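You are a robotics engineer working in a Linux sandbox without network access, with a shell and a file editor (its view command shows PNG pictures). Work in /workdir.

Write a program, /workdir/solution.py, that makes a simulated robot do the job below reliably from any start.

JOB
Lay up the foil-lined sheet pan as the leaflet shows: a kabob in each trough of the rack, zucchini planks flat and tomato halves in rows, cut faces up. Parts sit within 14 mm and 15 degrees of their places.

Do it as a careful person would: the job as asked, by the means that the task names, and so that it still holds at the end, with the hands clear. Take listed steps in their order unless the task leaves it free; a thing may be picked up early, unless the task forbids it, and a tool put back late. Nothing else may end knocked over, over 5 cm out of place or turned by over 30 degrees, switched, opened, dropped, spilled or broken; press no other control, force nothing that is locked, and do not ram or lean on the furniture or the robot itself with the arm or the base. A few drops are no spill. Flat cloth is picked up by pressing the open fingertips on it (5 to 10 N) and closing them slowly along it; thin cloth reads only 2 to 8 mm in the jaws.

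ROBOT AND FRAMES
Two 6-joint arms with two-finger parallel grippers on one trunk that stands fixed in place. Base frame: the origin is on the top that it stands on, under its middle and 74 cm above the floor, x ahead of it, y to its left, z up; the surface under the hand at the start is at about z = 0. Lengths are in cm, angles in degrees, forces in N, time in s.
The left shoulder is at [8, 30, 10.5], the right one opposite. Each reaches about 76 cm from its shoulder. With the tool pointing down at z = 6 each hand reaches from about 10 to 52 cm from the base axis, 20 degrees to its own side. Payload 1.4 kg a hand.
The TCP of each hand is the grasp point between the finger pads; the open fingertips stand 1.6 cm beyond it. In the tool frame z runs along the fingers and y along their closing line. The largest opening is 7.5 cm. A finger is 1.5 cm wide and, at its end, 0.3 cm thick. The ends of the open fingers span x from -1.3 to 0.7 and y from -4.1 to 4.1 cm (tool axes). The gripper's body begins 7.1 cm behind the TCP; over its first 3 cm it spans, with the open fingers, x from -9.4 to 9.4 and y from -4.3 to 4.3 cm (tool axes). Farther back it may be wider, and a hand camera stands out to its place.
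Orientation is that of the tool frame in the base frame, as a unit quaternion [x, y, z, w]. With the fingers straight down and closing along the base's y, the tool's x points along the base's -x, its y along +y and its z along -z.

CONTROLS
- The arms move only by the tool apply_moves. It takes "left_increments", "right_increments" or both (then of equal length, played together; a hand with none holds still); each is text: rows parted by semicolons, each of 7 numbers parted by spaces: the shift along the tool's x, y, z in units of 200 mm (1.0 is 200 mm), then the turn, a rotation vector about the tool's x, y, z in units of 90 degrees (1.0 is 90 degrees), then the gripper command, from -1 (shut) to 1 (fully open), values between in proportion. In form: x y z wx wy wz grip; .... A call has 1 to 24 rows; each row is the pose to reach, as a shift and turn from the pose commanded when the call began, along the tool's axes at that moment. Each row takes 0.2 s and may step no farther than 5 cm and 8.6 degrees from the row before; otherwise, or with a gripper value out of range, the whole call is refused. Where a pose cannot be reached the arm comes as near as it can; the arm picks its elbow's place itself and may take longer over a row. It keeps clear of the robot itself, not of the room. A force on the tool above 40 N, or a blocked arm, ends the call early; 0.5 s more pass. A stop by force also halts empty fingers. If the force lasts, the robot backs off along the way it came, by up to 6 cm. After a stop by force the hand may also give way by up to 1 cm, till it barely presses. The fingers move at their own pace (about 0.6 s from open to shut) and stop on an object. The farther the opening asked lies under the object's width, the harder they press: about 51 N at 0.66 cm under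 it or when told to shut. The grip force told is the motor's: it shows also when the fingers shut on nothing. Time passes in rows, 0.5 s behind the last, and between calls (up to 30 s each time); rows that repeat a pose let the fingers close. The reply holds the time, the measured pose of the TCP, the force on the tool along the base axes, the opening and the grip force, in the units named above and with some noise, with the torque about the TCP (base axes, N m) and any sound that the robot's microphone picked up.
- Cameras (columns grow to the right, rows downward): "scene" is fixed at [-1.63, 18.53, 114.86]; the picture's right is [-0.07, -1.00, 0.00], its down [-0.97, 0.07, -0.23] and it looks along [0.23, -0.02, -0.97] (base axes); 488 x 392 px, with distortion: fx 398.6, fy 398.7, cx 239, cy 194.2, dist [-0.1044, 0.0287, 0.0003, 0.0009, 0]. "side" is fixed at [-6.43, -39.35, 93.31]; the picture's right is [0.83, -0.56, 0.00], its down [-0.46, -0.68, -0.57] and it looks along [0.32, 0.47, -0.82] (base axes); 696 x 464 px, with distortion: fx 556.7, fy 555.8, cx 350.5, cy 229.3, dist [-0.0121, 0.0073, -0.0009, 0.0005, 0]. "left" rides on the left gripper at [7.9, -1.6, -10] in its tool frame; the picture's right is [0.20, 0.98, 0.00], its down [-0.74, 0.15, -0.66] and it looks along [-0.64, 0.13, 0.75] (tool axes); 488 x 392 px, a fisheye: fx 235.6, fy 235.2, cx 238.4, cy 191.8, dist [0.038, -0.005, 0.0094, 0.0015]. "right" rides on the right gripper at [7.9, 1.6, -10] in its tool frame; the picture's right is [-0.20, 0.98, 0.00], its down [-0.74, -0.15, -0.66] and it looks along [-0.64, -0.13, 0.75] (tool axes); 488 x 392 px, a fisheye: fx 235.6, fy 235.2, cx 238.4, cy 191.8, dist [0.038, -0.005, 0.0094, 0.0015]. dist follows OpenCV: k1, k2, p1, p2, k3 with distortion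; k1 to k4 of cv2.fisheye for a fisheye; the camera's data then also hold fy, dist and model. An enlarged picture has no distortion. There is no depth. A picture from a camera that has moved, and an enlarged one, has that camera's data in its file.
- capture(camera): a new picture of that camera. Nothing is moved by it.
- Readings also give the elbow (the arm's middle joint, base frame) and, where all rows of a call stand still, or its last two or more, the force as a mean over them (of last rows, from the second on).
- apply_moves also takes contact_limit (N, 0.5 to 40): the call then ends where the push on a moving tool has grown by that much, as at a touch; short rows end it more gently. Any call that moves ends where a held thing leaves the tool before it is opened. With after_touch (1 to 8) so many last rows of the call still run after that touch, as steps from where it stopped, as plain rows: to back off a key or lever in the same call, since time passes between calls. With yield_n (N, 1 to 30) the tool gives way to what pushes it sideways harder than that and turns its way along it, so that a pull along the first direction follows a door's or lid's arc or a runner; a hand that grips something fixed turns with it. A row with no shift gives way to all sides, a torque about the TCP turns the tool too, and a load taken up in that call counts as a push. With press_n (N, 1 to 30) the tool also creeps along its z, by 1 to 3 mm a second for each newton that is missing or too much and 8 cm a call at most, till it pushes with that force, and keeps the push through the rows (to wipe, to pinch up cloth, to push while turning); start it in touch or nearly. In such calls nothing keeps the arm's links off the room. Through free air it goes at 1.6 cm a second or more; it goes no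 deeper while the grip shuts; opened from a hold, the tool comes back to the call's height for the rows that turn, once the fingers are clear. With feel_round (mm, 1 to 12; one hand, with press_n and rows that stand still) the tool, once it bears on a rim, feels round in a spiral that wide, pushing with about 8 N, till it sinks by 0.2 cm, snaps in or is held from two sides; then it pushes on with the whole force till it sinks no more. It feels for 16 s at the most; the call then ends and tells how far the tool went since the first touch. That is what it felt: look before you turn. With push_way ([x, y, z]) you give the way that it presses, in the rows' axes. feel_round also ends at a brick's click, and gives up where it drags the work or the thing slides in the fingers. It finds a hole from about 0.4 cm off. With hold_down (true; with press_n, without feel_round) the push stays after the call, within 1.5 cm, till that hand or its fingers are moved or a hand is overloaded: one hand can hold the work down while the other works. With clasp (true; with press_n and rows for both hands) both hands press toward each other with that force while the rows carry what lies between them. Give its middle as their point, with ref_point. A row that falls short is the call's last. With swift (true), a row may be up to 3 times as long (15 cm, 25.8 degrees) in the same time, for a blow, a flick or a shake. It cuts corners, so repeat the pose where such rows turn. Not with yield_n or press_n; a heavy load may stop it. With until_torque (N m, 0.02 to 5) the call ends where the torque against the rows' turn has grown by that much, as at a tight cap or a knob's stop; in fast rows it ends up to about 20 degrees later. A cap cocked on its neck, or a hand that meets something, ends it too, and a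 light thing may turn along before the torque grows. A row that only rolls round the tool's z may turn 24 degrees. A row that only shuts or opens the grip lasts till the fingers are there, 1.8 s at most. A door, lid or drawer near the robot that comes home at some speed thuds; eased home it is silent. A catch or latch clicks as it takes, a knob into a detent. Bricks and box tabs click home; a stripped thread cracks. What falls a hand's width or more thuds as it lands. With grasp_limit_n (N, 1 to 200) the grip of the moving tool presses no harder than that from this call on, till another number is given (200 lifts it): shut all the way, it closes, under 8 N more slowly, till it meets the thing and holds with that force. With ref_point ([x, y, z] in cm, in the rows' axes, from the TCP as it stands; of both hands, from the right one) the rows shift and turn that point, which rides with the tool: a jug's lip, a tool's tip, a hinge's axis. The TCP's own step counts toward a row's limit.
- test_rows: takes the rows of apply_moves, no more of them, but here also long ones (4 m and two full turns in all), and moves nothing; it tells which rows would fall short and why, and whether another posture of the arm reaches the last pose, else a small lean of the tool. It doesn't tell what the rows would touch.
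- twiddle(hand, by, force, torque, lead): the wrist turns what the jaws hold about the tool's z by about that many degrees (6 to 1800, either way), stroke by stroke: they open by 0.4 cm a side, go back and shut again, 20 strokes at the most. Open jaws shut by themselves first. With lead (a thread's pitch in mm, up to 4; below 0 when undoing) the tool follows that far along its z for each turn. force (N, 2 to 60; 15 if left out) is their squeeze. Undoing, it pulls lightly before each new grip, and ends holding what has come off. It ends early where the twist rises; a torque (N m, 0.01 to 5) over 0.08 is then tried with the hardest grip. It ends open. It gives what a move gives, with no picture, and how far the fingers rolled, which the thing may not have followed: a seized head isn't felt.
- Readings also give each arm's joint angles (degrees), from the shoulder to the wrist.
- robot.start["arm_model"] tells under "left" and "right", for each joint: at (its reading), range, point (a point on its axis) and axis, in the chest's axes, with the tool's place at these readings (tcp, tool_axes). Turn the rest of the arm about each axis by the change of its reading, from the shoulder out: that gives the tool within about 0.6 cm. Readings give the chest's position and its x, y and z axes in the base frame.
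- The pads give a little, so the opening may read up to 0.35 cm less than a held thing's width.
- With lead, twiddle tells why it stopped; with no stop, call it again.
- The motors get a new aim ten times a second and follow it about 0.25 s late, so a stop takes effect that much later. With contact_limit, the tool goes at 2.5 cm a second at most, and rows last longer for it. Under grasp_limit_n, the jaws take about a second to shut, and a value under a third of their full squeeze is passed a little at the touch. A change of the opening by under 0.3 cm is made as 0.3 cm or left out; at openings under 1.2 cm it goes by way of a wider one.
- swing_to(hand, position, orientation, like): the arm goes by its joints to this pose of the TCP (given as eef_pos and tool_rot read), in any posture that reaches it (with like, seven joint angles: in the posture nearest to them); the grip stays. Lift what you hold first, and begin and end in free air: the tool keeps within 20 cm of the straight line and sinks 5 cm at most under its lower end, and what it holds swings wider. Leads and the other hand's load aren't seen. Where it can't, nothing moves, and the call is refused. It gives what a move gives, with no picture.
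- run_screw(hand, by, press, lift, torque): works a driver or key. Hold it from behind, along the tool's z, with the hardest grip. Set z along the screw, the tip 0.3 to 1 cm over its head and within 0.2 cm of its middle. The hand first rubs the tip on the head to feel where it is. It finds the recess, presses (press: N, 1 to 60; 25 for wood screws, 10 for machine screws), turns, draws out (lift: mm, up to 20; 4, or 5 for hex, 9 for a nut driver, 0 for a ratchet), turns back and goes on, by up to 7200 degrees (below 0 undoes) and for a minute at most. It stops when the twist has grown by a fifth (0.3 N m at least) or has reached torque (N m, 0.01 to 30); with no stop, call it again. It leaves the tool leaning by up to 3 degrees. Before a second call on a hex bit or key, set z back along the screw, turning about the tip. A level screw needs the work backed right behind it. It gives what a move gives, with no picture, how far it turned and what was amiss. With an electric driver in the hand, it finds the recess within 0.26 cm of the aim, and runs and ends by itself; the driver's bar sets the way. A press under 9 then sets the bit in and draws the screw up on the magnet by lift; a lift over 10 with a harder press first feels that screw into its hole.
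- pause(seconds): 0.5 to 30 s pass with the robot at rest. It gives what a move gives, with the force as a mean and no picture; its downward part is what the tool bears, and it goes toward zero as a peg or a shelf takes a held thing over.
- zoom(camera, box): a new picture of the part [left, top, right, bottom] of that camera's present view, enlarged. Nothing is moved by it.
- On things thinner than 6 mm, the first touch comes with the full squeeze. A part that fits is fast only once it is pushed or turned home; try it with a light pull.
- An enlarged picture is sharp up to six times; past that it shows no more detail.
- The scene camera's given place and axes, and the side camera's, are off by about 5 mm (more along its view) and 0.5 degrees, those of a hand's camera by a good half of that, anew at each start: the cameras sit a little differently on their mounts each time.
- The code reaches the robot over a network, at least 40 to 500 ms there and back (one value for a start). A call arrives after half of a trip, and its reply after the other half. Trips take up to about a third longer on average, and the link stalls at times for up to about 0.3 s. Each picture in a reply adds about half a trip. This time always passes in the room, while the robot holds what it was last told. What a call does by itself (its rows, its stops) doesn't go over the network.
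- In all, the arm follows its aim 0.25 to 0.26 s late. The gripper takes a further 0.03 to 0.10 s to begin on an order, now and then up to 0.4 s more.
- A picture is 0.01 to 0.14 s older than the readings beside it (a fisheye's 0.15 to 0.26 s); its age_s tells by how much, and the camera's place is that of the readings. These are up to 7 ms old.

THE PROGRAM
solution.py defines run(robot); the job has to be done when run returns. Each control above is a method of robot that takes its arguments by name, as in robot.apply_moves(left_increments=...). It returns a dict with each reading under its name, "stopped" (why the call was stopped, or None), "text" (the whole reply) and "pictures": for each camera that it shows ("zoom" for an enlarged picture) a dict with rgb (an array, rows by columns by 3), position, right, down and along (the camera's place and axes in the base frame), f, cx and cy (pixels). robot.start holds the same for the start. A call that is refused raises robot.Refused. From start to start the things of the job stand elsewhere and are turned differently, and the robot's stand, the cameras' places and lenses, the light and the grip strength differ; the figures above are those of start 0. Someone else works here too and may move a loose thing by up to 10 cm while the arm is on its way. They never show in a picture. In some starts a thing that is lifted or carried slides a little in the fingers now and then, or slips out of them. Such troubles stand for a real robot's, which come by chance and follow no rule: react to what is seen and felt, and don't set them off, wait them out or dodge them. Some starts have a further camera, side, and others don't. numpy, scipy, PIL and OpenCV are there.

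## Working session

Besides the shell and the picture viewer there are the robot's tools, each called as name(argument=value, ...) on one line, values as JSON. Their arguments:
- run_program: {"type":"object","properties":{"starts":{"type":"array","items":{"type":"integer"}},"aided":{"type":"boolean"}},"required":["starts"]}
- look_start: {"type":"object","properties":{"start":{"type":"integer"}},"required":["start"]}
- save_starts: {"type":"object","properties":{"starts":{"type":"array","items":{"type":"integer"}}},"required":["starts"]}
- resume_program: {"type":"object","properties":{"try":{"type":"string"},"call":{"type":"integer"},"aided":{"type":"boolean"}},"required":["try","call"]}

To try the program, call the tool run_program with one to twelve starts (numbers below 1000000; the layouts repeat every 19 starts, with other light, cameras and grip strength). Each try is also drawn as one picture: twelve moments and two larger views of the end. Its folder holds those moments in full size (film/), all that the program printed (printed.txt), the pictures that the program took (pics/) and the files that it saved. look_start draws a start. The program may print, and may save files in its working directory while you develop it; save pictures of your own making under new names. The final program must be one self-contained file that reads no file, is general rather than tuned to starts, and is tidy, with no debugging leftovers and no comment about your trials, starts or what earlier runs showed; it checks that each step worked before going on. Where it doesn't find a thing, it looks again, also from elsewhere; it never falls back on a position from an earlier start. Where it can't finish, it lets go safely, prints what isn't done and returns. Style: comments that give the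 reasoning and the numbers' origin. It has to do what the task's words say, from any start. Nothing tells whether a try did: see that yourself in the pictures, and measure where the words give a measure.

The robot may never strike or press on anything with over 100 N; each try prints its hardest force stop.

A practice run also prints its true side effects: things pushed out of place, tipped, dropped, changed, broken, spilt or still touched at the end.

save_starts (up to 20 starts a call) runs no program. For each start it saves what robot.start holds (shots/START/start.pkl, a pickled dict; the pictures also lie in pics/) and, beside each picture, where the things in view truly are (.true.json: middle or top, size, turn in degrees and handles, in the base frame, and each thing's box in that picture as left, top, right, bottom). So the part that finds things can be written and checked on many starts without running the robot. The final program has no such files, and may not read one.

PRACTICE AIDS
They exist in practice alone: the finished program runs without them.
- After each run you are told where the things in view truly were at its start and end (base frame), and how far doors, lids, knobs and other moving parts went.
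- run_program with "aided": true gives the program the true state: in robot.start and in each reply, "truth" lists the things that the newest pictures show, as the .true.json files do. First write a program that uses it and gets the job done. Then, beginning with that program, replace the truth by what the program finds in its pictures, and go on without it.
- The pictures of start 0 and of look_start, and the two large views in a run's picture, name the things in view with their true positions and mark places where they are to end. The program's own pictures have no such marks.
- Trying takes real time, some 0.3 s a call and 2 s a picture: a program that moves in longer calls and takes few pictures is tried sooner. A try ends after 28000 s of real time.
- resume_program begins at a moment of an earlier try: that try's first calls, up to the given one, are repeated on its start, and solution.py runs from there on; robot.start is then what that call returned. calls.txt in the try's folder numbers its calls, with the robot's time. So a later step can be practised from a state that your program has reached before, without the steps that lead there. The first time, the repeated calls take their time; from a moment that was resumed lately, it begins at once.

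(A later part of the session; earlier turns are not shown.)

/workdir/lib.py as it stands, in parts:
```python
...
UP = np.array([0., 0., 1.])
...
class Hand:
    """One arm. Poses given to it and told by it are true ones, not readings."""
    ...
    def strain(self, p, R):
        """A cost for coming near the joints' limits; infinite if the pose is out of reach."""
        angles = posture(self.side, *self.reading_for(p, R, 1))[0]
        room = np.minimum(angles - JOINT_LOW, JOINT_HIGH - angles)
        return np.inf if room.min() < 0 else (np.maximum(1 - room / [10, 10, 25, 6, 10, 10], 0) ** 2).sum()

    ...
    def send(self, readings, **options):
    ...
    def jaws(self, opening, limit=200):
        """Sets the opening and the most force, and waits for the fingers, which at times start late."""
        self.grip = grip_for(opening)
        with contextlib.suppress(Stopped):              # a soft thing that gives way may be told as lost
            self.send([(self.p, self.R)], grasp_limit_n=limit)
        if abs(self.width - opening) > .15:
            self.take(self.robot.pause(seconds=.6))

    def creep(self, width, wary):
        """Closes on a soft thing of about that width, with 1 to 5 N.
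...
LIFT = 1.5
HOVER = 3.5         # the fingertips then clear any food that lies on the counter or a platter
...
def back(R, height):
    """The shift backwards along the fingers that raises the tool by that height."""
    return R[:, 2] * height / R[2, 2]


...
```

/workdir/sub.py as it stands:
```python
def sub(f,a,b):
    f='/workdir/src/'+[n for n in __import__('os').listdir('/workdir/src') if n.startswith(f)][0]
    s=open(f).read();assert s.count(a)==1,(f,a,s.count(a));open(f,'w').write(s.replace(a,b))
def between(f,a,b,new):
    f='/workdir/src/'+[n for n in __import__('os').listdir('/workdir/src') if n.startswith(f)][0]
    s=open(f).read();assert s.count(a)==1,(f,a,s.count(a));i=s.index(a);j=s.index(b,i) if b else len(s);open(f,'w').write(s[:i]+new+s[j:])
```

```bash
cd /workdir && sed -n '193,203p;214,219p' runs/083_start1176/log.txt | cut -c1-220; sed -n '419,436p' runs/083_start1176/calls.txt | tr '\n' ';'; echo; grep -n -A22 "MOVE tomato \[ *-" runs/081_start1176/log.txt | cut -c1-180 | head -24
```

```text
 738 422   pan check [array([0.1, 0.1, 0. ])]
 738 423   seen tomato [ 0.3  -0.38  1.45] m [ 0.04  0.    0.06 -0.03 -0.52  0.01] support 0.85
 738 423   locate left m [ 0.21 -0.4   0.03  0.44  0.22  0.02] score 75.91 sd 0.22
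 749 429   seen tomato [ 0.21 -0.4   1.45] m [-0.06 -0.03  0.06  0.02 -0.08 -0.11] support 0.82
 749 429   wide [ 0.06  0.13 -0.41 -0.07 -0.6  -0.34] -1.44 against -3.38
 749 429   locate left m [ 0.   -0.01 -0.09 -0.13 -0.14 -0.1 ] score -3.38 sd 0.22
 754 433   at [-0.01  0.15 -0.13] F [-0.5, -1.1, 0.1]
 755 434   at [-0.01  0.09 -0.03] F [0.0, -1.8, 0.1]
 756 435 opened 5.26
 775 447 rack [28.61  4.88  1.7 ] 84.4 match 2.35 truth [([28.7, 5.6, 1.7], -95.0)]
 775 447 survey kab(31.0 4.7 85) kab(21.5 5.6 85) kab(35.8 4.3 85) kab(26.3 5.0 85) lea(45.0 0.7 3) pan(27.7 -3.5 -4) pla(29.8 -7.4 85) pla(34.8 -8.0 85) pla(25.0 -7.0 85) pla(20.1 -6.4 86) pla(26.8 27.6 90) pla(29.3 -34
 816 466   locate left m [ 0.1  -0.34 -0.03  0.07  0.58  0.06] score 102.58 sd 0.2
 820 469   at [-0.09  0.06 -0.02] F [1.5, -2.4, -0.2]
 823 472   at [ 0.08 -0.05  0.06] F [-1.2, 2.2, 0.2]
 824 473 opened 5.26
 841 485 rack [28.61  4.9   1.7 ] 84.35 match 2.36 truth [([28.7, 5.6, 1.7], -95.0)]
 841 485 survey kab(21.5 5.7 85) kab(31.0 4.7 85) kab(35.8 4.3 85) kab(26.3 5.0 85) lea(45.0 0.7 3) pan(27.7 -3.5 -4) pla(25.0 -7.0 85) pla(34.7 -8.0 85) pla(29.8 -7.4 85) pla(20.1 -6.5 86) pla(26.8 27.6 90) pla(29.3 -34
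419 731.8 s capture;420 737.5 s apply_moves;421 738.6 s apply_moves;422 738.7 s zoom;423 739.1 s capture;424 740.3 s apply_moves;425 741.2 s apply_moves;426 742.2 s apply_moves;427 747.9 s apply_moves;428 749.1 s apply_moves;429 749.1 s capture;430 750.6 s apply_moves;431 752.3 s apply_moves;432 753.3 s apply_moves;433 754.2 s apply_moves;434 755.4 s apply_moves;435 756.2 s apply_moves;436 757.8 s apply_moves;
197: 752 440 MOVE tomato [ -2.04 -16.63   1.15] 0.07 -> [ 26.71 -15.21   1.55] left [10.   0.   0.   0.   1.2] lean 0.0 skew 0 6.6 0.11 0.11
198- 795 446   wide [-0.3  -0.34  0.54 -0.96  0.42  0.25] 13.74 against 8.75
199- 795 446   locate left m [-0.28 -0.35  0.5  -0.89  0.37  0.24] score 8.75 sd 0.29
200- 795 446   seen tomato [ -2.07 -16.64   1.19] m [-0.03 -0.01  0.04 -0.23 -0.15  0.04] support 0.9
201- 801 451   at [ 0.03  0.05 -0.13] F [-0.1, 0.6, 0.5]
202- 804 454   at [ 0.   -0.16 -0.06] F [-0.4, 1.8, -0.8]
203- 807 457   STOPPED stopped in row 1 (left hand): the held thing left the tool; the commanded pose is now the measured one ip_width: 7.49 | right_gripper_force: 0.0 | right_join
204- 807 457 shut 4.54 2.8
205- 808 459   seen tomato [-0.09 -0.39  1.03] m [-0.26 -0.06 -0.02  0.79 -1.14 -0.29] support 0.79
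206- 816 462   pan check [array([0.1, 0.1, 0. ])]
207- 816 463   seen tomato [-0.03 -0.37  1.06] m [ 0.06  0.02  0.03 -0.39 -0.27  0.02] support 0.91
208- 816 463   locate left m [ 0.21 -0.35  0.04  0.41  0.26  0.04] score 75.18 sd 0.22
209- 828 469   seen tomato [-0.1  -0.39  1.06] m [-0.01  0.01  0.03  0.43 -0.12 -0.17] support 0.79
210- 828 469   wide [-0.11  0.26 -0.32 -0.19 -0.55 -0.55] -0.37 against -1.3
211- 828 469   locate left m [-0.04  0.01 -0.06 -0.13 -0.14 -0.14] score -1.3 sd 0.22
212- 831 471   at [ 0.05 -0.12 -0.03] F [0.4, -1.5, -0.6]
213- 833 473   at [ 0.    0.07 -0.09] F [-0.1, -1.3, -0.6]
214- 834 474 opened 5.23
215- 854 486 rack [28.55  5.08  1.7 ] 84.98 match 2.26 truth [([28.7, 5.8, 1.7], -95.0)]
216- 854 486 survey kab(31.0 5.0 86) kab(26.2 5.2 86) kab(35.7 4.4 85) kab(21.5 5.5 85) lea(45.0 0.7 3) pan(27.7 -3.5 -4) pla(29.8 -7.2 86) pla(34.7 -8.0 85) pla(19.9 -6.6 86) pla(
217- 854 486   doubtful [ -1.87 -16.29   1.15] [-10.    0.    0.    0.    1.2] [132. -10.   0.] False 3.08 False False
218: 854 487 MOVE tomato [ -1.87 -16.29   1.15] 0.07 -> [ 26.72 -15.22   1.55] left [10.   0.   0.   0.   1.2] lean 0.0 skew 0 6.6 0.12 0.11
219- 879 493   wide [-0.15 -0.35  0.16  0.33  0.93 -0.27] 22.48 against 18.1
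220- 879 493   locate left m [-0.11 -0.29  0.05 -0.38  0.12 -0.13] score 18.1 sd 0.23
```

```bash
cd /workdir && cat > solution.py <<'E'
def run(robot):
    print(robot.start['text'])
    print([k for k in robot.start])
E
```

```text
(no output)
```

resume_program(try="083_start1176", call=426)

```text
start 1176: the program ran to its end; ended at 742 s after 0 calls; force stops 0; side effects: pan tomato is still touched; picture: runs/084_start1176/film.png
truly, at the start (base frame, cm): foil-lined sheet pan middle [27.8, -2.9, 1.2], turned -4.0 degrees; kabob rack middle [20.1, 28.8, 1.7], turned 0.0 degrees; shaped beef kabob middle [34.4, 36.9, 1.9], turned 2.0 degrees; zucchini plank middle [22.8, -47.6, 0.9], turned -169.0 degrees; shaped beef kabob middle [33.8, 31.5, 1.9], turned -2.0 degrees; zucchini plank middle [26.1, -28.4, 1.3], turned -93.0 degrees; shaped beef kabob middle [25.8, 46.0, 1.5], turned -155.0 degrees; zucchini plank middle [32.7, -29.2, 1.3], turned -88.0 degrees; shaped beef kabob middle [33.9, 20.7, 1.9], turned -2.0 degrees; zucchini plank middle [39.3, -28.4, 1.3], turned -95.0 degrees; tomato half middle [-2.1, -16.3, 1.2], turned -170.0 degrees; tomato half middle [52.8, -31.3, 1.2], turned -137.0 degrees; tomato half middle [40.4, -47.2, 1.2], turned -157.0 degrees; vegetable platter middle [29.4, -33.5, 0.6], turned -90.0 degrees; meat platter middle [26.9, 28.8, 0.6], turned -90.0 degrees; leaflet middle [54.7, 1.7, 13.3], turned -86.0 degrees
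truly, at the end (base frame, cm): foil-lined sheet pan middle [27.8, -2.9, 1.2], turned -4.0 degrees; kabob rack middle [28.7, 5.6, 1.7], turned -95.0 degrees; shaped beef kabob middle [21.5, 6.2, 2.9], turned -95.0 degrees; zucchini plank middle [20.2, -5.9, 1.3], turned -93.0 degrees; shaped beef kabob middle [31.1, 5.4, 2.8], turned -95.0 degrees; zucchini plank middle [30.0, -6.8, 1.3], turned -94.0 degrees; shaped beef kabob middle [26.3, 5.7, 2.9], turned 85.0 degrees; zucchini plank middle [34.9, -7.4, 1.3], turned -94.0 degrees; shaped beef kabob middle [35.9, 4.9, 2.9], turned -95.0 degrees; zucchini plank middle [25.2, -6.4, 1.3], turned -95.0 degrees; tomato half middle [26.5, -14.4, 4.3], turned 130.0 degrees; tomato half middle [33.4, -15.3, 1.6], turned 7.0 degrees; tomato half middle [40.4, -47.2, 1.2], turned -157.0 degrees; vegetable platter middle [29.4, -33.5, 0.6], turned -90.0 degrees; leaflet middle [54.7, 1.7, 13.3], turned -86.0 degrees; meat platter middle [26.9, 28.8, 0.6], turned -90.0 degrees
time_s: 742.2
left_eef_pos: [25.86, -14.72, 6.96]
left_tool_rot: [0.852, 0.512, -0.093, 0.05]
left_wrist_force: [-0.1, -1.6, -0.8]
left_torque: [-0.09, -0.07, 0.04]
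left_grip_width: 4.55
left_gripper_force: 2.2
left_joint angles: [66.7, 58.3, 0.0, 29.0, 85.5, 80.3, -50.6]
left_elbow: [15.69, 7.5, 24.39]
right_eef_pos: [-15.75, -48.84, 12.45]
right_tool_rot: [0.939, 0.34, -0.046, 0.01]
right_wrist_force: [-0.3, -0.3, -0.2]
right_torque: [0.01, 0.01, 0.04]
right_grip_width: 7.49
right_gripper_force: 0.1
right_joint angles: [-138.8, 8.0, 0.0, 95.5, 71.2, 90.8, 1.4]
right_elbow: [1.69, -33.71, 36.59]
left joints allow a turn about the tool's z of: [60.0, 0.0]
chest position: [0.01, 0.01, 10.49]
chest axes: [[1.0, 0.0, 0.0], [0.0, 1.0, 0.0], [0.0, 0.0, 1.0]]
['stopped', 'text', 'time_s', 'left_eef_pos', 'left_tool_rot', 'left_wrist_force', 'left_torque', 'left_grip_width', 'left_gripper_force', 'left_joint angles', 'left_elbow', 'right_eef_pos', 'right_tool_rot', 'right_wrist_force', 'right_torque', 'right_grip_width', 'right_gripper_force', 'right_joint angles', 'right_elbow', "left joints allow a turn about the tool's z of", 'chest position', 'chest axes', 'pictures', 'arm_model']
```

```bash
cd /workdir && cat > e16.py <<'E'
from sub import *
between('p5','''        base = hand.strain(p, R)
        if (base == np.inf''','''        base += (hand.doubt''','''        base = hand.strain(p, R)
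        if base < np.inf:
            base += .4 * max(hand.strain(p + (HOVER + 1 if release else LIFT) * UP, R),
                             hand.strain(p + back(R, HOVER + 1), R))
        if base == np.inf:
            continue
''')
between('p4','''        self.jaws(width + .32)''','''        if wary and''','''        aim = halt = width + .03
        for _ in range(4):                              # they land up to 0.1 cm off, so this may take a few goes
            for ahead in (.7, .3, 0):
                self.jaws(aim + ahead)
            if abs(self.width - halt) < .055:
                break
            aim += np.clip(halt - self.width, -.04, .04)
''')
E
python3 e16.py; cat build.py; cat > g14.py <<'E'
import random
def log(*a): pass
def run(robot):
    out=open('log.txt','w');random.seed(2)
    side=min(('left','right'),key=lambda s:robot.start[s+'_eef_pos'][2])
    t=[]
    class R:
        Refused=robot.Refused;start={**robot.start,'pictures':{'scene':{'position':[0,0,110]}}}
        def note(r):
            t.append('%d/%.1f'%(round(100*r[side+'_grip_width']),r[side+'_gripper_force'])+('!' if r['stopped'] else ''));return r
        def apply_moves(**k): return R.note(robot.apply_moves(**k))
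        def pause(**k): t.append('p');return R.note(robot.pause(**k))
    h=Hand(R,side);p0,R0=h.p,h.R
    for rep in range(120):
        h.jaws(random.choice([7.5,random.uniform(5.6,7.2)]));h.jaws(random.choice([6.6,6.6,6.]))
        h.send([(p0+R0@[random.uniform(-.2,.2),random.uniform(-.2,.2),random.uniform(-.1,.1)],R0)]);t.clear()
        try: h.creep(4.8,True)
        except Stopped: t.append('CAUGHT')
        print(rep,*t,file=out,flush=True)
        if h.width<4.42: break
    h.jaws(7.5)
E
python3 build.py g14.py
```

```text
import glob,sys,re
parts=sorted(glob.glob('/workdir/src/p*.py'))
src=''.join(open(p).read() for p in parts)
clean=''.join(l for l in src.splitlines(True) if not l.rstrip().endswith('#D'))
open('/workdir/lib.py','w').write(src+'\ndef log(*a): pass\ndbg_rack=dbg_locate=dbg_seen=dbg_force=dbg_survey=log\n')
if sys.argv[1:]==['final']: open('/workdir/solution.py','w').write(clean)
elif len(sys.argv)>1: open('/workdir/solution.py','w').write(src+''.join('\n'+open(a).read() for a in sys.argv[1:]))
```

resume_program(try="083_start1176", call=414)

```text
start 1176: the program ran to its end; ended at 1249 s after 531 calls; force stops 0; side effects: none; picture: runs/085_start1176/film.png
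truly, at the start (base frame, cm): foil-lined sheet pan middle [27.8, -2.9, 1.2], turned -4.0 degrees; kabob rack middle [20.1, 28.8, 1.7], turned 0.0 degrees; shaped beef kabob middle [34.4, 36.9, 1.9], turned 2.0 degrees; zucchini plank middle [22.8, -47.6, 0.9], turned -169.0 degrees; shaped beef kabob middle [33.8, 31.5, 1.9], turned -2.0 degrees; zucchini plank middle [26.1, -28.4, 1.3], turned -93.0 degrees; shaped beef kabob middle [25.8, 46.0, 1.5], turned -155.0 degrees; zucchini plank middle [32.7, -29.2, 1.3], turned -88.0 degrees; shaped beef kabob middle [33.9, 20.7, 1.9], turned -2.0 degrees; zucchini plank middle [39.3, -28.4, 1.3], turned -95.0 degrees; tomato half middle [-2.1, -16.3, 1.2], turned -170.0 degrees; tomato half middle [52.8, -31.3, 1.2], turned -137.0 degrees; tomato half middle [40.4, -47.2, 1.2], turned -157.0 degrees; vegetable platter middle [29.4, -33.5, 0.6], turned -90.0 degrees; meat platter middle [26.9, 28.8, 0.6], turned -90.0 degrees; leaflet middle [54.7, 1.7, 13.3], turned -86.0 degrees
truly, at the end (base frame, cm): foil-lined sheet pan middle [27.8, -2.9, 1.2], turned -4.0 degrees; kabob rack middle [28.7, 5.6, 1.7], turned -95.0 degrees; shaped beef kabob middle [21.5, 6.2, 2.9], turned -95.0 degrees; zucchini plank middle [20.2, -5.9, 1.3], turned -93.0 degrees; shaped beef kabob middle [31.1, 5.4, 2.8], turned -95.0 degrees; zucchini plank middle [30.0, -6.8, 1.3], turned -94.0 degrees; shaped beef kabob middle [26.3, 5.7, 2.9], turned 85.0 degrees; zucchini plank middle [34.9, -7.4, 1.3], turned -94.0 degrees; shaped beef kabob middle [35.9, 4.9, 2.9], turned -95.0 degrees; zucchini plank middle [25.2, -6.4, 1.3], turned -95.0 degrees; tomato half middle [-1.5, -17.7, 1.2], turned 175.0 degrees; tomato half middle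 [33.4, -15.3, 1.6], turned 7.0 degrees; tomato half middle [40.4, -47.2, 1.2], turned -157.0 degrees; vegetable platter middle [29.4, -33.5, 0.6], turned -90.0 degrees
```

resume_program(try="083_start2010", call=411)

```text
start 2010: the program ran to its end; ended at 1610 s after 845 calls; force stops 0; side effects: none; picture: runs/086_start2010/film.png
truly, at the start (base frame, cm): foil-lined sheet pan middle [37.8, -1.9, 1.2], turned 1.0 degrees; kabob rack middle [32.2, 28.5, 1.7], turned 1.0 degrees; shaped beef kabob middle [46.3, 37.0, 1.9], turned 3.0 degrees; zucchini plank middle [8.6, -12.2, 0.9], turned 35.0 degrees; shaped beef kabob middle [45.8, 31.6, 1.9], turned -1.0 degrees; zucchini plank middle [31.2, -25.2, 1.3], turned -3.0 degrees; shaped beef kabob middle [46.5, 22.6, 1.9], turned -86.0 degrees; zucchini plank middle [61.6, -32.1, 0.9], turned -104.0 degrees; shaped beef kabob middle [59.2, 34.3, 1.5], turned -79.0 degrees; zucchini plank middle [49.3, -28.4, 1.3], turned -95.0 degrees; tomato half middle [30.9, -39.5, 1.6], turned -90.0 degrees; tomato half middle [40.0, -37.7, 1.6], turned 113.0 degrees; tomato half middle [50.9, -42.0, 1.6], turned -63.0 degrees; meat platter middle [39.0, 28.7, 0.6], turned -89.0 degrees; vegetable platter middle [39.4, -33.5, 0.6], turned -90.0 degrees; checked tea towel middle [35.6, -64.0, 1.8], its own corners [[32.6, -56.0, 0.1], [26.8, -61.8, 1.8], [42.5, -74.5, 0.1], [49.5, -59.7, 0.1]], 33% lying open
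truly, at the end (base frame, cm): foil-lined sheet pan middle [37.8, -1.9, 1.2], turned 1.0 degrees; kabob rack middle [37.6, 6.5, 1.7], turned -90.0 degrees; shaped beef kabob middle [35.1, 6.3, 2.9], turned -90.0 degrees; zucchini plank middle [30.5, -5.8, 1.3], turned 92.0 degrees; shaped beef kabob middle [30.4, 6.6, 2.9], turned -90.0 degrees; zucchini plank middle [40.1, -5.4, 1.3], turned 91.0 degrees; shaped beef kabob middle [44.8, 6.4, 2.9], turned 90.0 degrees; zucchini plank middle [35.3, -5.8, 1.3], turned 92.0 degrees; shaped beef kabob middle [40.1, 6.5, 2.9], turned 90.0 degrees; zucchini plank middle [45.2, -6.1, 1.3], turned -88.0 degrees; tomato half middle [30.9, -39.5, 1.6], turned -90.0 degrees; tomato half middle [40.6, -37.8, 1.6], turned 110.0 degrees; tomato half middle [50.9, -42.0, 1.6], turned -63.0 degrees; vegetable platter middle [39.4, -33.5, 0.6], turned -90.0 degrees; checked tea towel middle [35.6, -64.0, 1.8], its own corners [[32.6, -56.0, 0.1], [26.8, -61.8, 1.8], [42.5, -74.5, 0.1], [49.5, -59.7, 0.1]], 33% lying open; leaflet middle [66.3, -3.0, 13.3], turned -89.0 degrees
```

```bash
cd /workdir; for r in 085_start1176 086_start2010; do echo == $r; wc -l < runs/$r/log.txt; head -6 runs/$r/log.txt; echo ...; grep '!\|CAUGHT' runs/$r/log.txt | head -20; python3 - <<E
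import re,collections
c=collections.defaultdict(list);n=collections.Counter()
for l in open('runs/$r/log.txt'):
    m=[(int(a),float(b)) for a,b in re.findall(r'(\d{3})/([\d.]+)',l)]
    h=[x for x in m if 470<x[0]<497];n[len(h)]+=1
    c[h[-1][0],m[-1][0]].append(m[-1][1])
print(n,{k:(len(v),min(v),max(v)) for k,v in sorted(c.items())})
E
done
```

```text
== 085_start1176
75
0 550/0.0 510/0.1 480/0.1 454/2.5
1 554/0.0 514/0.0 485/0.0 458/1.8
2 548/0.0 508/0.1 479/0.0 454/3.0
3 553/0.0 514/0.0 482/0.0 457/2.3
4 557/0.0 517/0.0 487/0.1 460/1.4
5 550/0.1 510/0.1 480/0.1 454/2.5
...
8 550/0.0 509/0.0 479/0.5 454/3.0!
10 548/0.1 508/0.1 479/0.1 454/2.6!
12 550/0.0 509/0.1 479/0.6 454/2.6!
15 550/0.1 509/0.1 479/0.2 454/2.2!
17 550/0.1 510/0.0 480/0.1 455/2.8!
19 550/0.2 510/0.1 480/0.0 455/2.3!
74 558/0.0 518/0.2 488/0.0 460/0.6 p 460/0.4 p 460/0.7 438/4.6!
Counter({1: 75}) {(478, 452): (1, 1.5, 1.5), (478, 454): (1, 2.5, 2.5), (479, 452): (4, 1.6, 2.1), (479, 454): (7, 2.2, 3.0), (480, 454): (19, 1.1, 2.7), (480, 455): (6, 2.3, 3.2), (482, 455): (3, 1.3, 1.7), (482, 456): (6, 1.2, 1.8), (482, 457): (2, 1.6, 2.3), (484, 457): (3, 1.3, 1.6), (484, 458): (3, 1.8, 2.2), (485, 458): (5, 1.3, 2.5), (486, 458): (6, 1.0, 1.6), (487, 458): (3, 0.9, 1.6), (487, 460): (2, 1.4, 1.5), (488, 438): (1, 4.6, 4.6), (488, 460): (3, 0.9, 1.2)}
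== 086_start2010
120
0 550/0.2 510/0.0 480/0.1 455/2.5
1 554/0.1 515/0.0 484/0.0 459/1.8
2 549/0.0 510/0.0 479/0.2 455/2.5
3 554/0.1 515/0.0 484/0.2 459/2.2
4 549/0.0 510/0.1 479/0.1 455/3.3
5 554/0.1 515/0.1 484/0.0 461/2.4
...
14 550/0.0 510/0.1 480/0.1 456/3.5!
33 554/0.1 515/0.1 484/0.0 461/1.9!
40 549/0.1 510/0.1 479/0.0 456/3.0!
68 549/0.0 510/0.1 479/0.5 455/3.3!
84 550/0.1 510/0.1 480/0.1 456/3.4!
98 550/0.1 510/0.1 480/0.1 455/3.2!
104 549/0.1 510/0.1 479/0.0 455/3.3!
Counter({1: 120}) {(479, 454): (1, 2.6, 2.6), (479, 455): (24, 2.1, 3.6), (479, 456): (1, 3.0, 3.0), (480, 455): (22, 2.2, 3.2), (480, 456): (13, 2.3, 3.5), (484, 459): (20, 1.5, 2.6), (484, 461): (19, 1.7, 2.9), (486, 459): (5, 1.7, 2.3), (486, 461): (15, 1.5, 2.7)}
```

```bash
cd /workdir && python3 - <<'E'
from sub import *
sub('p4','aim = halt = width + .03','aim = halt = width + .05')
sub('p4','abs(self.width - halt) < .055','abs(self.width - halt) < .04')
E
grep -n "def creep" -A24 src/p4*.py; sed -i 's/range(120)/range(100)/' g14.py; python3 build.py g14.py
```

```text
232:    def creep(self, width, wary):
233-        """Closes on a soft thing of about that width, with 1 to 5 N.
234-
235-        A force limit is passed too far at the touch for that, and jaws that stall above the asked
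236-        opening press on hard. So they halt a hair short of the thing and go on by their least
237-        step: 0.21 cm is made as 0.3, which leaves them just under what is asked. If wary, they
238-        give up when they meet resistance before that step, which would stall them.
239-        """
240-        aim = halt = width + .05
241-        for _ in range(4):                              # they land up to 0.1 cm off, so this may take a few goes
242-            for ahead in (.7, .3, 0):
243-                self.jaws(aim + ahead)
244-            if abs(self.width - halt) < .04:
245-                break
246-            aim += np.clip(halt - self.width, -.04, .04)
247-        if wary and self.force > .6:
248-            raise Stopped('a finger has caught on something')
249-        for _ in range(3):
250-            if self.force < 2.5:
251-                self.jaws(self.width - .21)
252-            if self.holds():
253-                break
254-
255-    def holds(self):
256-        """Whether the jaws press on something. Empty, they read under 0.5 N; a light grip reads
```

resume_program(try="083_start2010", call=411)

```text
start 2010: the program ran to its end; ended at 1977 s after 1174 calls; force stops 0; side effects: none; picture: runs/087_start2010/film.png
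truly, at the start (base frame, cm): foil-lined sheet pan middle [37.8, -1.9, 1.2], turned 1.0 degrees; kabob rack middle [32.2, 28.5, 1.7], turned 1.0 degrees; shaped beef kabob middle [46.3, 37.0, 1.9], turned 3.0 degrees; zucchini plank middle [8.6, -12.2, 0.9], turned 35.0 degrees; shaped beef kabob middle [45.8, 31.6, 1.9], turned -1.0 degrees; zucchini plank middle [31.2, -25.2, 1.3], turned -3.0 degrees; shaped beef kabob middle [46.5, 22.6, 1.9], turned -86.0 degrees; zucchini plank middle [61.6, -32.1, 0.9], turned -104.0 degrees; shaped beef kabob middle [59.2, 34.3, 1.5], turned -79.0 degrees; zucchini plank middle [49.3, -28.4, 1.3], turned -95.0 degrees; tomato half middle [30.9, -39.5, 1.6], turned -90.0 degrees; tomato half middle [40.0, -37.7, 1.6], turned 113.0 degrees; tomato half middle [50.9, -42.0, 1.6], turned -63.0 degrees; meat platter middle [39.0, 28.7, 0.6], turned -89.0 degrees; vegetable platter middle [39.4, -33.5, 0.6], turned -90.0 degrees; checked tea towel middle [35.6, -64.0, 1.8], its own corners [[32.6, -56.0, 0.1], [26.8, -61.8, 1.8], [42.5, -74.5, 0.1], [49.5, -59.7, 0.1]], 33% lying open
truly, at the end (base frame, cm): foil-lined sheet pan middle [37.8, -1.9, 1.2], turned 1.0 degrees; kabob rack middle [37.6, 6.5, 1.7], turned -90.0 degrees; shaped beef kabob middle [35.1, 6.3, 2.9], turned -90.0 degrees; zucchini plank middle [30.5, -5.8, 1.3], turned 92.0 degrees; shaped beef kabob middle [30.4, 6.6, 2.9], turned -90.0 degrees; zucchini plank middle [40.1, -5.4, 1.3], turned 91.0 degrees; shaped beef kabob middle [44.8, 6.4, 2.9], turned 90.0 degrees; zucchini plank middle [35.3, -5.8, 1.3], turned 92.0 degrees; shaped beef kabob middle [40.1, 6.5, 2.9], turned 90.0 degrees; zucchini plank middle [45.2, -6.1, 1.3], turned -88.0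 degrees; tomato half middle [30.9, -39.5, 1.6], turned -90.0 degrees; tomato half middle [40.4, -37.7, 1.6], turned 102.0 degrees; tomato half middle [50.9, -42.0, 1.6], turned -63.0 degrees; vegetable platter middle [39.4, -33.5, 0.6], turned -90.0 degrees; checked tea towel middle [35.6, -64.0, 1.8], its own corners [[32.6, -56.0, 0.1], [26.8, -61.8, 1.8], [42.5, -74.5, 0.1], [49.5, -59.7, 0.1]], 33% lying open; leaflet middle [66.3, -3.0, 13.3], turned -89.0 degrees
```

```bash
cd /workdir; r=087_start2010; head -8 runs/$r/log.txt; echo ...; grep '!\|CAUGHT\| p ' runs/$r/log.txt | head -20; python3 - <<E
import re,collections
c=collections.defaultdict(list);n=collections.Counter()
for l in open('runs/$r/log.txt'):
    m=[(int(a),float(b)) for a,b in re.findall(r'(\d{3})/([\d.]+)',l)]
    h=[x for x in m if 470<x[0]<497];n[len(h)]+=1
    c[h[-1][0],m[-1][0]].append(m[-1][1])
print(n,{k:(len(v),min(v),max(v)) for k,v in sorted(c.items())})
E
```

```text
0 560/0.2 519/0.0 490/0.1 550/0.0 510/0.2 480/0.0 560/0.0 519/0.0 490/0.1 550/0.0 510/0.0 480/0.1 455/2.9
1 554/0.0 515/0.0 484/0.0 461/2.3
2 560/0.0 519/0.0 490/0.0 550/0.0 510/0.0 480/0.1 560/0.0 519/0.0 490/0.1 550/0.0 510/0.0 480/0.1 455/2.9
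3 554/0.0 515/0.1 484/0.1 461/2.3
4 560/0.0 519/0.1 490/0.1 550/0.0 510/0.1 480/0.1 560/0.0 519/0.1 490/0.1 550/0.2 510/0.0 480/0.1 455/2.5
5 554/0.1 515/0.0 484/0.1 461/1.9
6 560/0.1 519/0.1 490/0.1 550/0.1 510/0.1 480/0.1 560/0.0 519/0.0 490/0.1 550/0.0 510/0.1 480/0.0 455/2.8
7 554/0.0 515/0.1 484/0.1 459/2.0
...
8 559/0.0 519/0.1 489/0.1 549/0.1 510/0.1 479/0.1 559/0.0 519/0.1 489/0.0 549/0.1 510/0.1 479/0.0 455/2.7!
18 550/0.0 519/0.0 490/0.2 550/0.1 510/0.1 480/0.1 550/0.0 519/0.0 490/0.1 550/0.1 510/0.1 480/0.1 456/2.1!
40 559/0.1 519/0.2 489/0.0 549/0.0 510/0.0 479/0.1 559/0.0 519/0.0 489/0.0 549/0.0 510/0.1 479/0.0 456/3.8!
69 559/0.0 518/0.0 489/0.0 547/0.0 508/0.0 477/0.1 559/0.1 518/0.0 489/0.1 547/0.0 508/0.0 477/0.0 454/3.0!
73 560/0.0 519/0.0 490/0.1 550/0.1 510/0.1 480/0.1 550/0.0 519/0.1 490/0.0 550/0.0 510/0.0 480/0.0 456/3.3!
Counter({4: 52, 1: 48}) {(477, 454): (2, 2.5, 3.0), (479, 454): (7, 1.9, 2.4), (479, 455): (8, 2.5, 3.2), (479, 456): (1, 3.8, 3.8), (480, 454): (7, 1.5, 2.7), (480, 455): (19, 2.1, 3.1), (480, 456): (8, 2.1, 3.3), (482, 456): (1, 1.9, 1.9), (483, 456): (1, 1.9, 1.9), (484, 456): (5, 1.1, 1.9), (484, 458): (4, 1.6, 2.4), (484, 459): (13, 1.5, 2.7), (484, 461): (7, 1.8, 2.3), (486, 459): (1, 2.0, 2.0), (486, 461): (11, 1.6, 2.6), (487, 459): (1, 1.3, 1.3), (487, 461): (4, 1.1, 2.3)}
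```

```bash
cd /workdir && python3 - <<'E'
from sub import *
sub('p4','aim = halt = width + .05','aim = halt = width + .03')
sub('p4','abs(self.width - halt) < .04','abs(self.width - halt) < .055')
sub('p4','# they land up to 0.1 cm off, so this may take a few goes','# they land in steps of 0.1 cm; the nearest is wanted')
E
python3 build.py final && cp solution.py final_v3.py; diff final_v2.py solution.py; awk 'length>120' solution.py; python3 -c "import solution"; wc -l solution.py
```

```text
746a747,752
> @functools.lru_cache(None)
> def finger_sweep(opening, width):
>     """The same all the way as they close from the opening to the width."""
>     return np.vstack([finger_points(gap) for gap in np.linspace(width, opening, 3)])
> 
> 
884c890
<     def creep(self, width):
---
>     def creep(self, width, wary):
889c895,896
<         step: 0.21 cm is made as 0.3, which leaves them just under what is asked.
---
>         step: 0.21 cm is made as 0.3, which leaves them just under what is asked. If wary, they
>         give up when they meet resistance before that step, which would stall them.
891,892c898,906
<         self.jaws(width + .32)
<         self.jaws(width + .02)
---
>         aim = halt = width + .03
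>         for _ in range(4):                              # they land in steps of 0.1 cm; the nearest is wanted
>             for ahead in (.7, .3, 0):
>                 self.jaws(aim + ahead)
>             if abs(self.width - halt) < .055:
>                 break
>             aim += np.clip(halt - self.width, -.04, .04)
>         if wary and self.force > .6:
>             raise Stopped('a finger has caught on something')
1077,1078c1091,1094
<         if (base == np.inf or hand.strain(p + (HOVER + 1 if release else LIFT) * UP, R) == np.inf
<                 or hand.strain(p + back(R, HOVER + 1), R) == np.inf):
---
>         if base < np.inf:
>             base += .4 * max(hand.strain(p + (HOVER + 1 if release else LIFT) * UP, R),
>                              hand.strain(p + back(R, HOVER + 1), R))
>         if base == np.inf:
1091c1107
<                 points = finger_points(opening) @ R.T + p
---
>                 points = finger_sweep(opening, width) @ R.T + p
1094c1110
<                         + 2 * max(.35 - tight, 0) + .6 * ramp(-roomy, 0, .5) + crowded)
---
>                         + 2 * max(.35 - tight, 0) + .6 * ramp(-roomy, -.3, .3) + crowded)
1312c1328
< WAITING = {'left': (138, 48, 13, 33), 'right': (140, 35, 13, 25)}
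---
> WAITING = {'left': (138, 48, 13, 33), 'right': (140, 31, 12, 8)}
1342,1343c1358,1362
<     def failed_before(self, thing):
<         return any(norm(spot - thing.p) < 2 for spot in self.failed)
---
>     def on_pan(self, thing):
>         return any(pan.covers(thing.p) for pan in self.all('pan'))
> 
>     def mishaps(self, thing):
>         return sum(norm(spot - thing.p) < 2 for spot in self.failed)
1364a1384,1386
>         if any(thing.quality < .55 and self.on_pan(thing) for thing in self.things):
>             self.note(self.overview(OTHER_PARKS[0]))    # from far to the right, a waiting elbow hides a corner
>             self.park_both()
1398a1421
>         by_hand = norm(views[0].P - self.scene.P) > 1
1400c1423,1424
<             # Off the pan, a thing may have been half hidden and misjudged; a much better sighting wins.
---
>             # A thing may have been half hidden and misjudged; a much better sighting wins. But where
>             # it lies on the pan is best told by the camera that placed the pan.
1402,1403c1426,1427
<             if all(thing.quality > other.quality + .2 and not any(pan.covers(other.p) for pan in self.all('pan'))
<                    for other in rivals):
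---
>             if all(thing.quality > other.quality + .2
>                    and not (by_hand and other.kind == thing.kind and self.on_pan(other)) for other in rivals):
1506c1530
<         if support < (.32 if self.failed_before(thing) else .5):
---
>         if support < (.32 if self.mishaps(thing) else .5):
1533c1557
<             hand.creep(GRIPS[kind][0])
---
>             hand.creep(GRIPS[kind][0], self.mishaps(thing) < 3)
1563c1587
<         if not self.failed_before(thing) and self.pan_moved():
---
>         if not self.mishaps(thing) and self.pan_moved():
1683c1707
<                 pushable = thing.kind == 'plank' or thing.kind == 'kabob' and (self.failed_before(thing) or not options)
---
>                 pushable = thing.kind == 'plank' or thing.kind == 'kabob' and (self.mishaps(thing) or not options)
1781 solution.py
```

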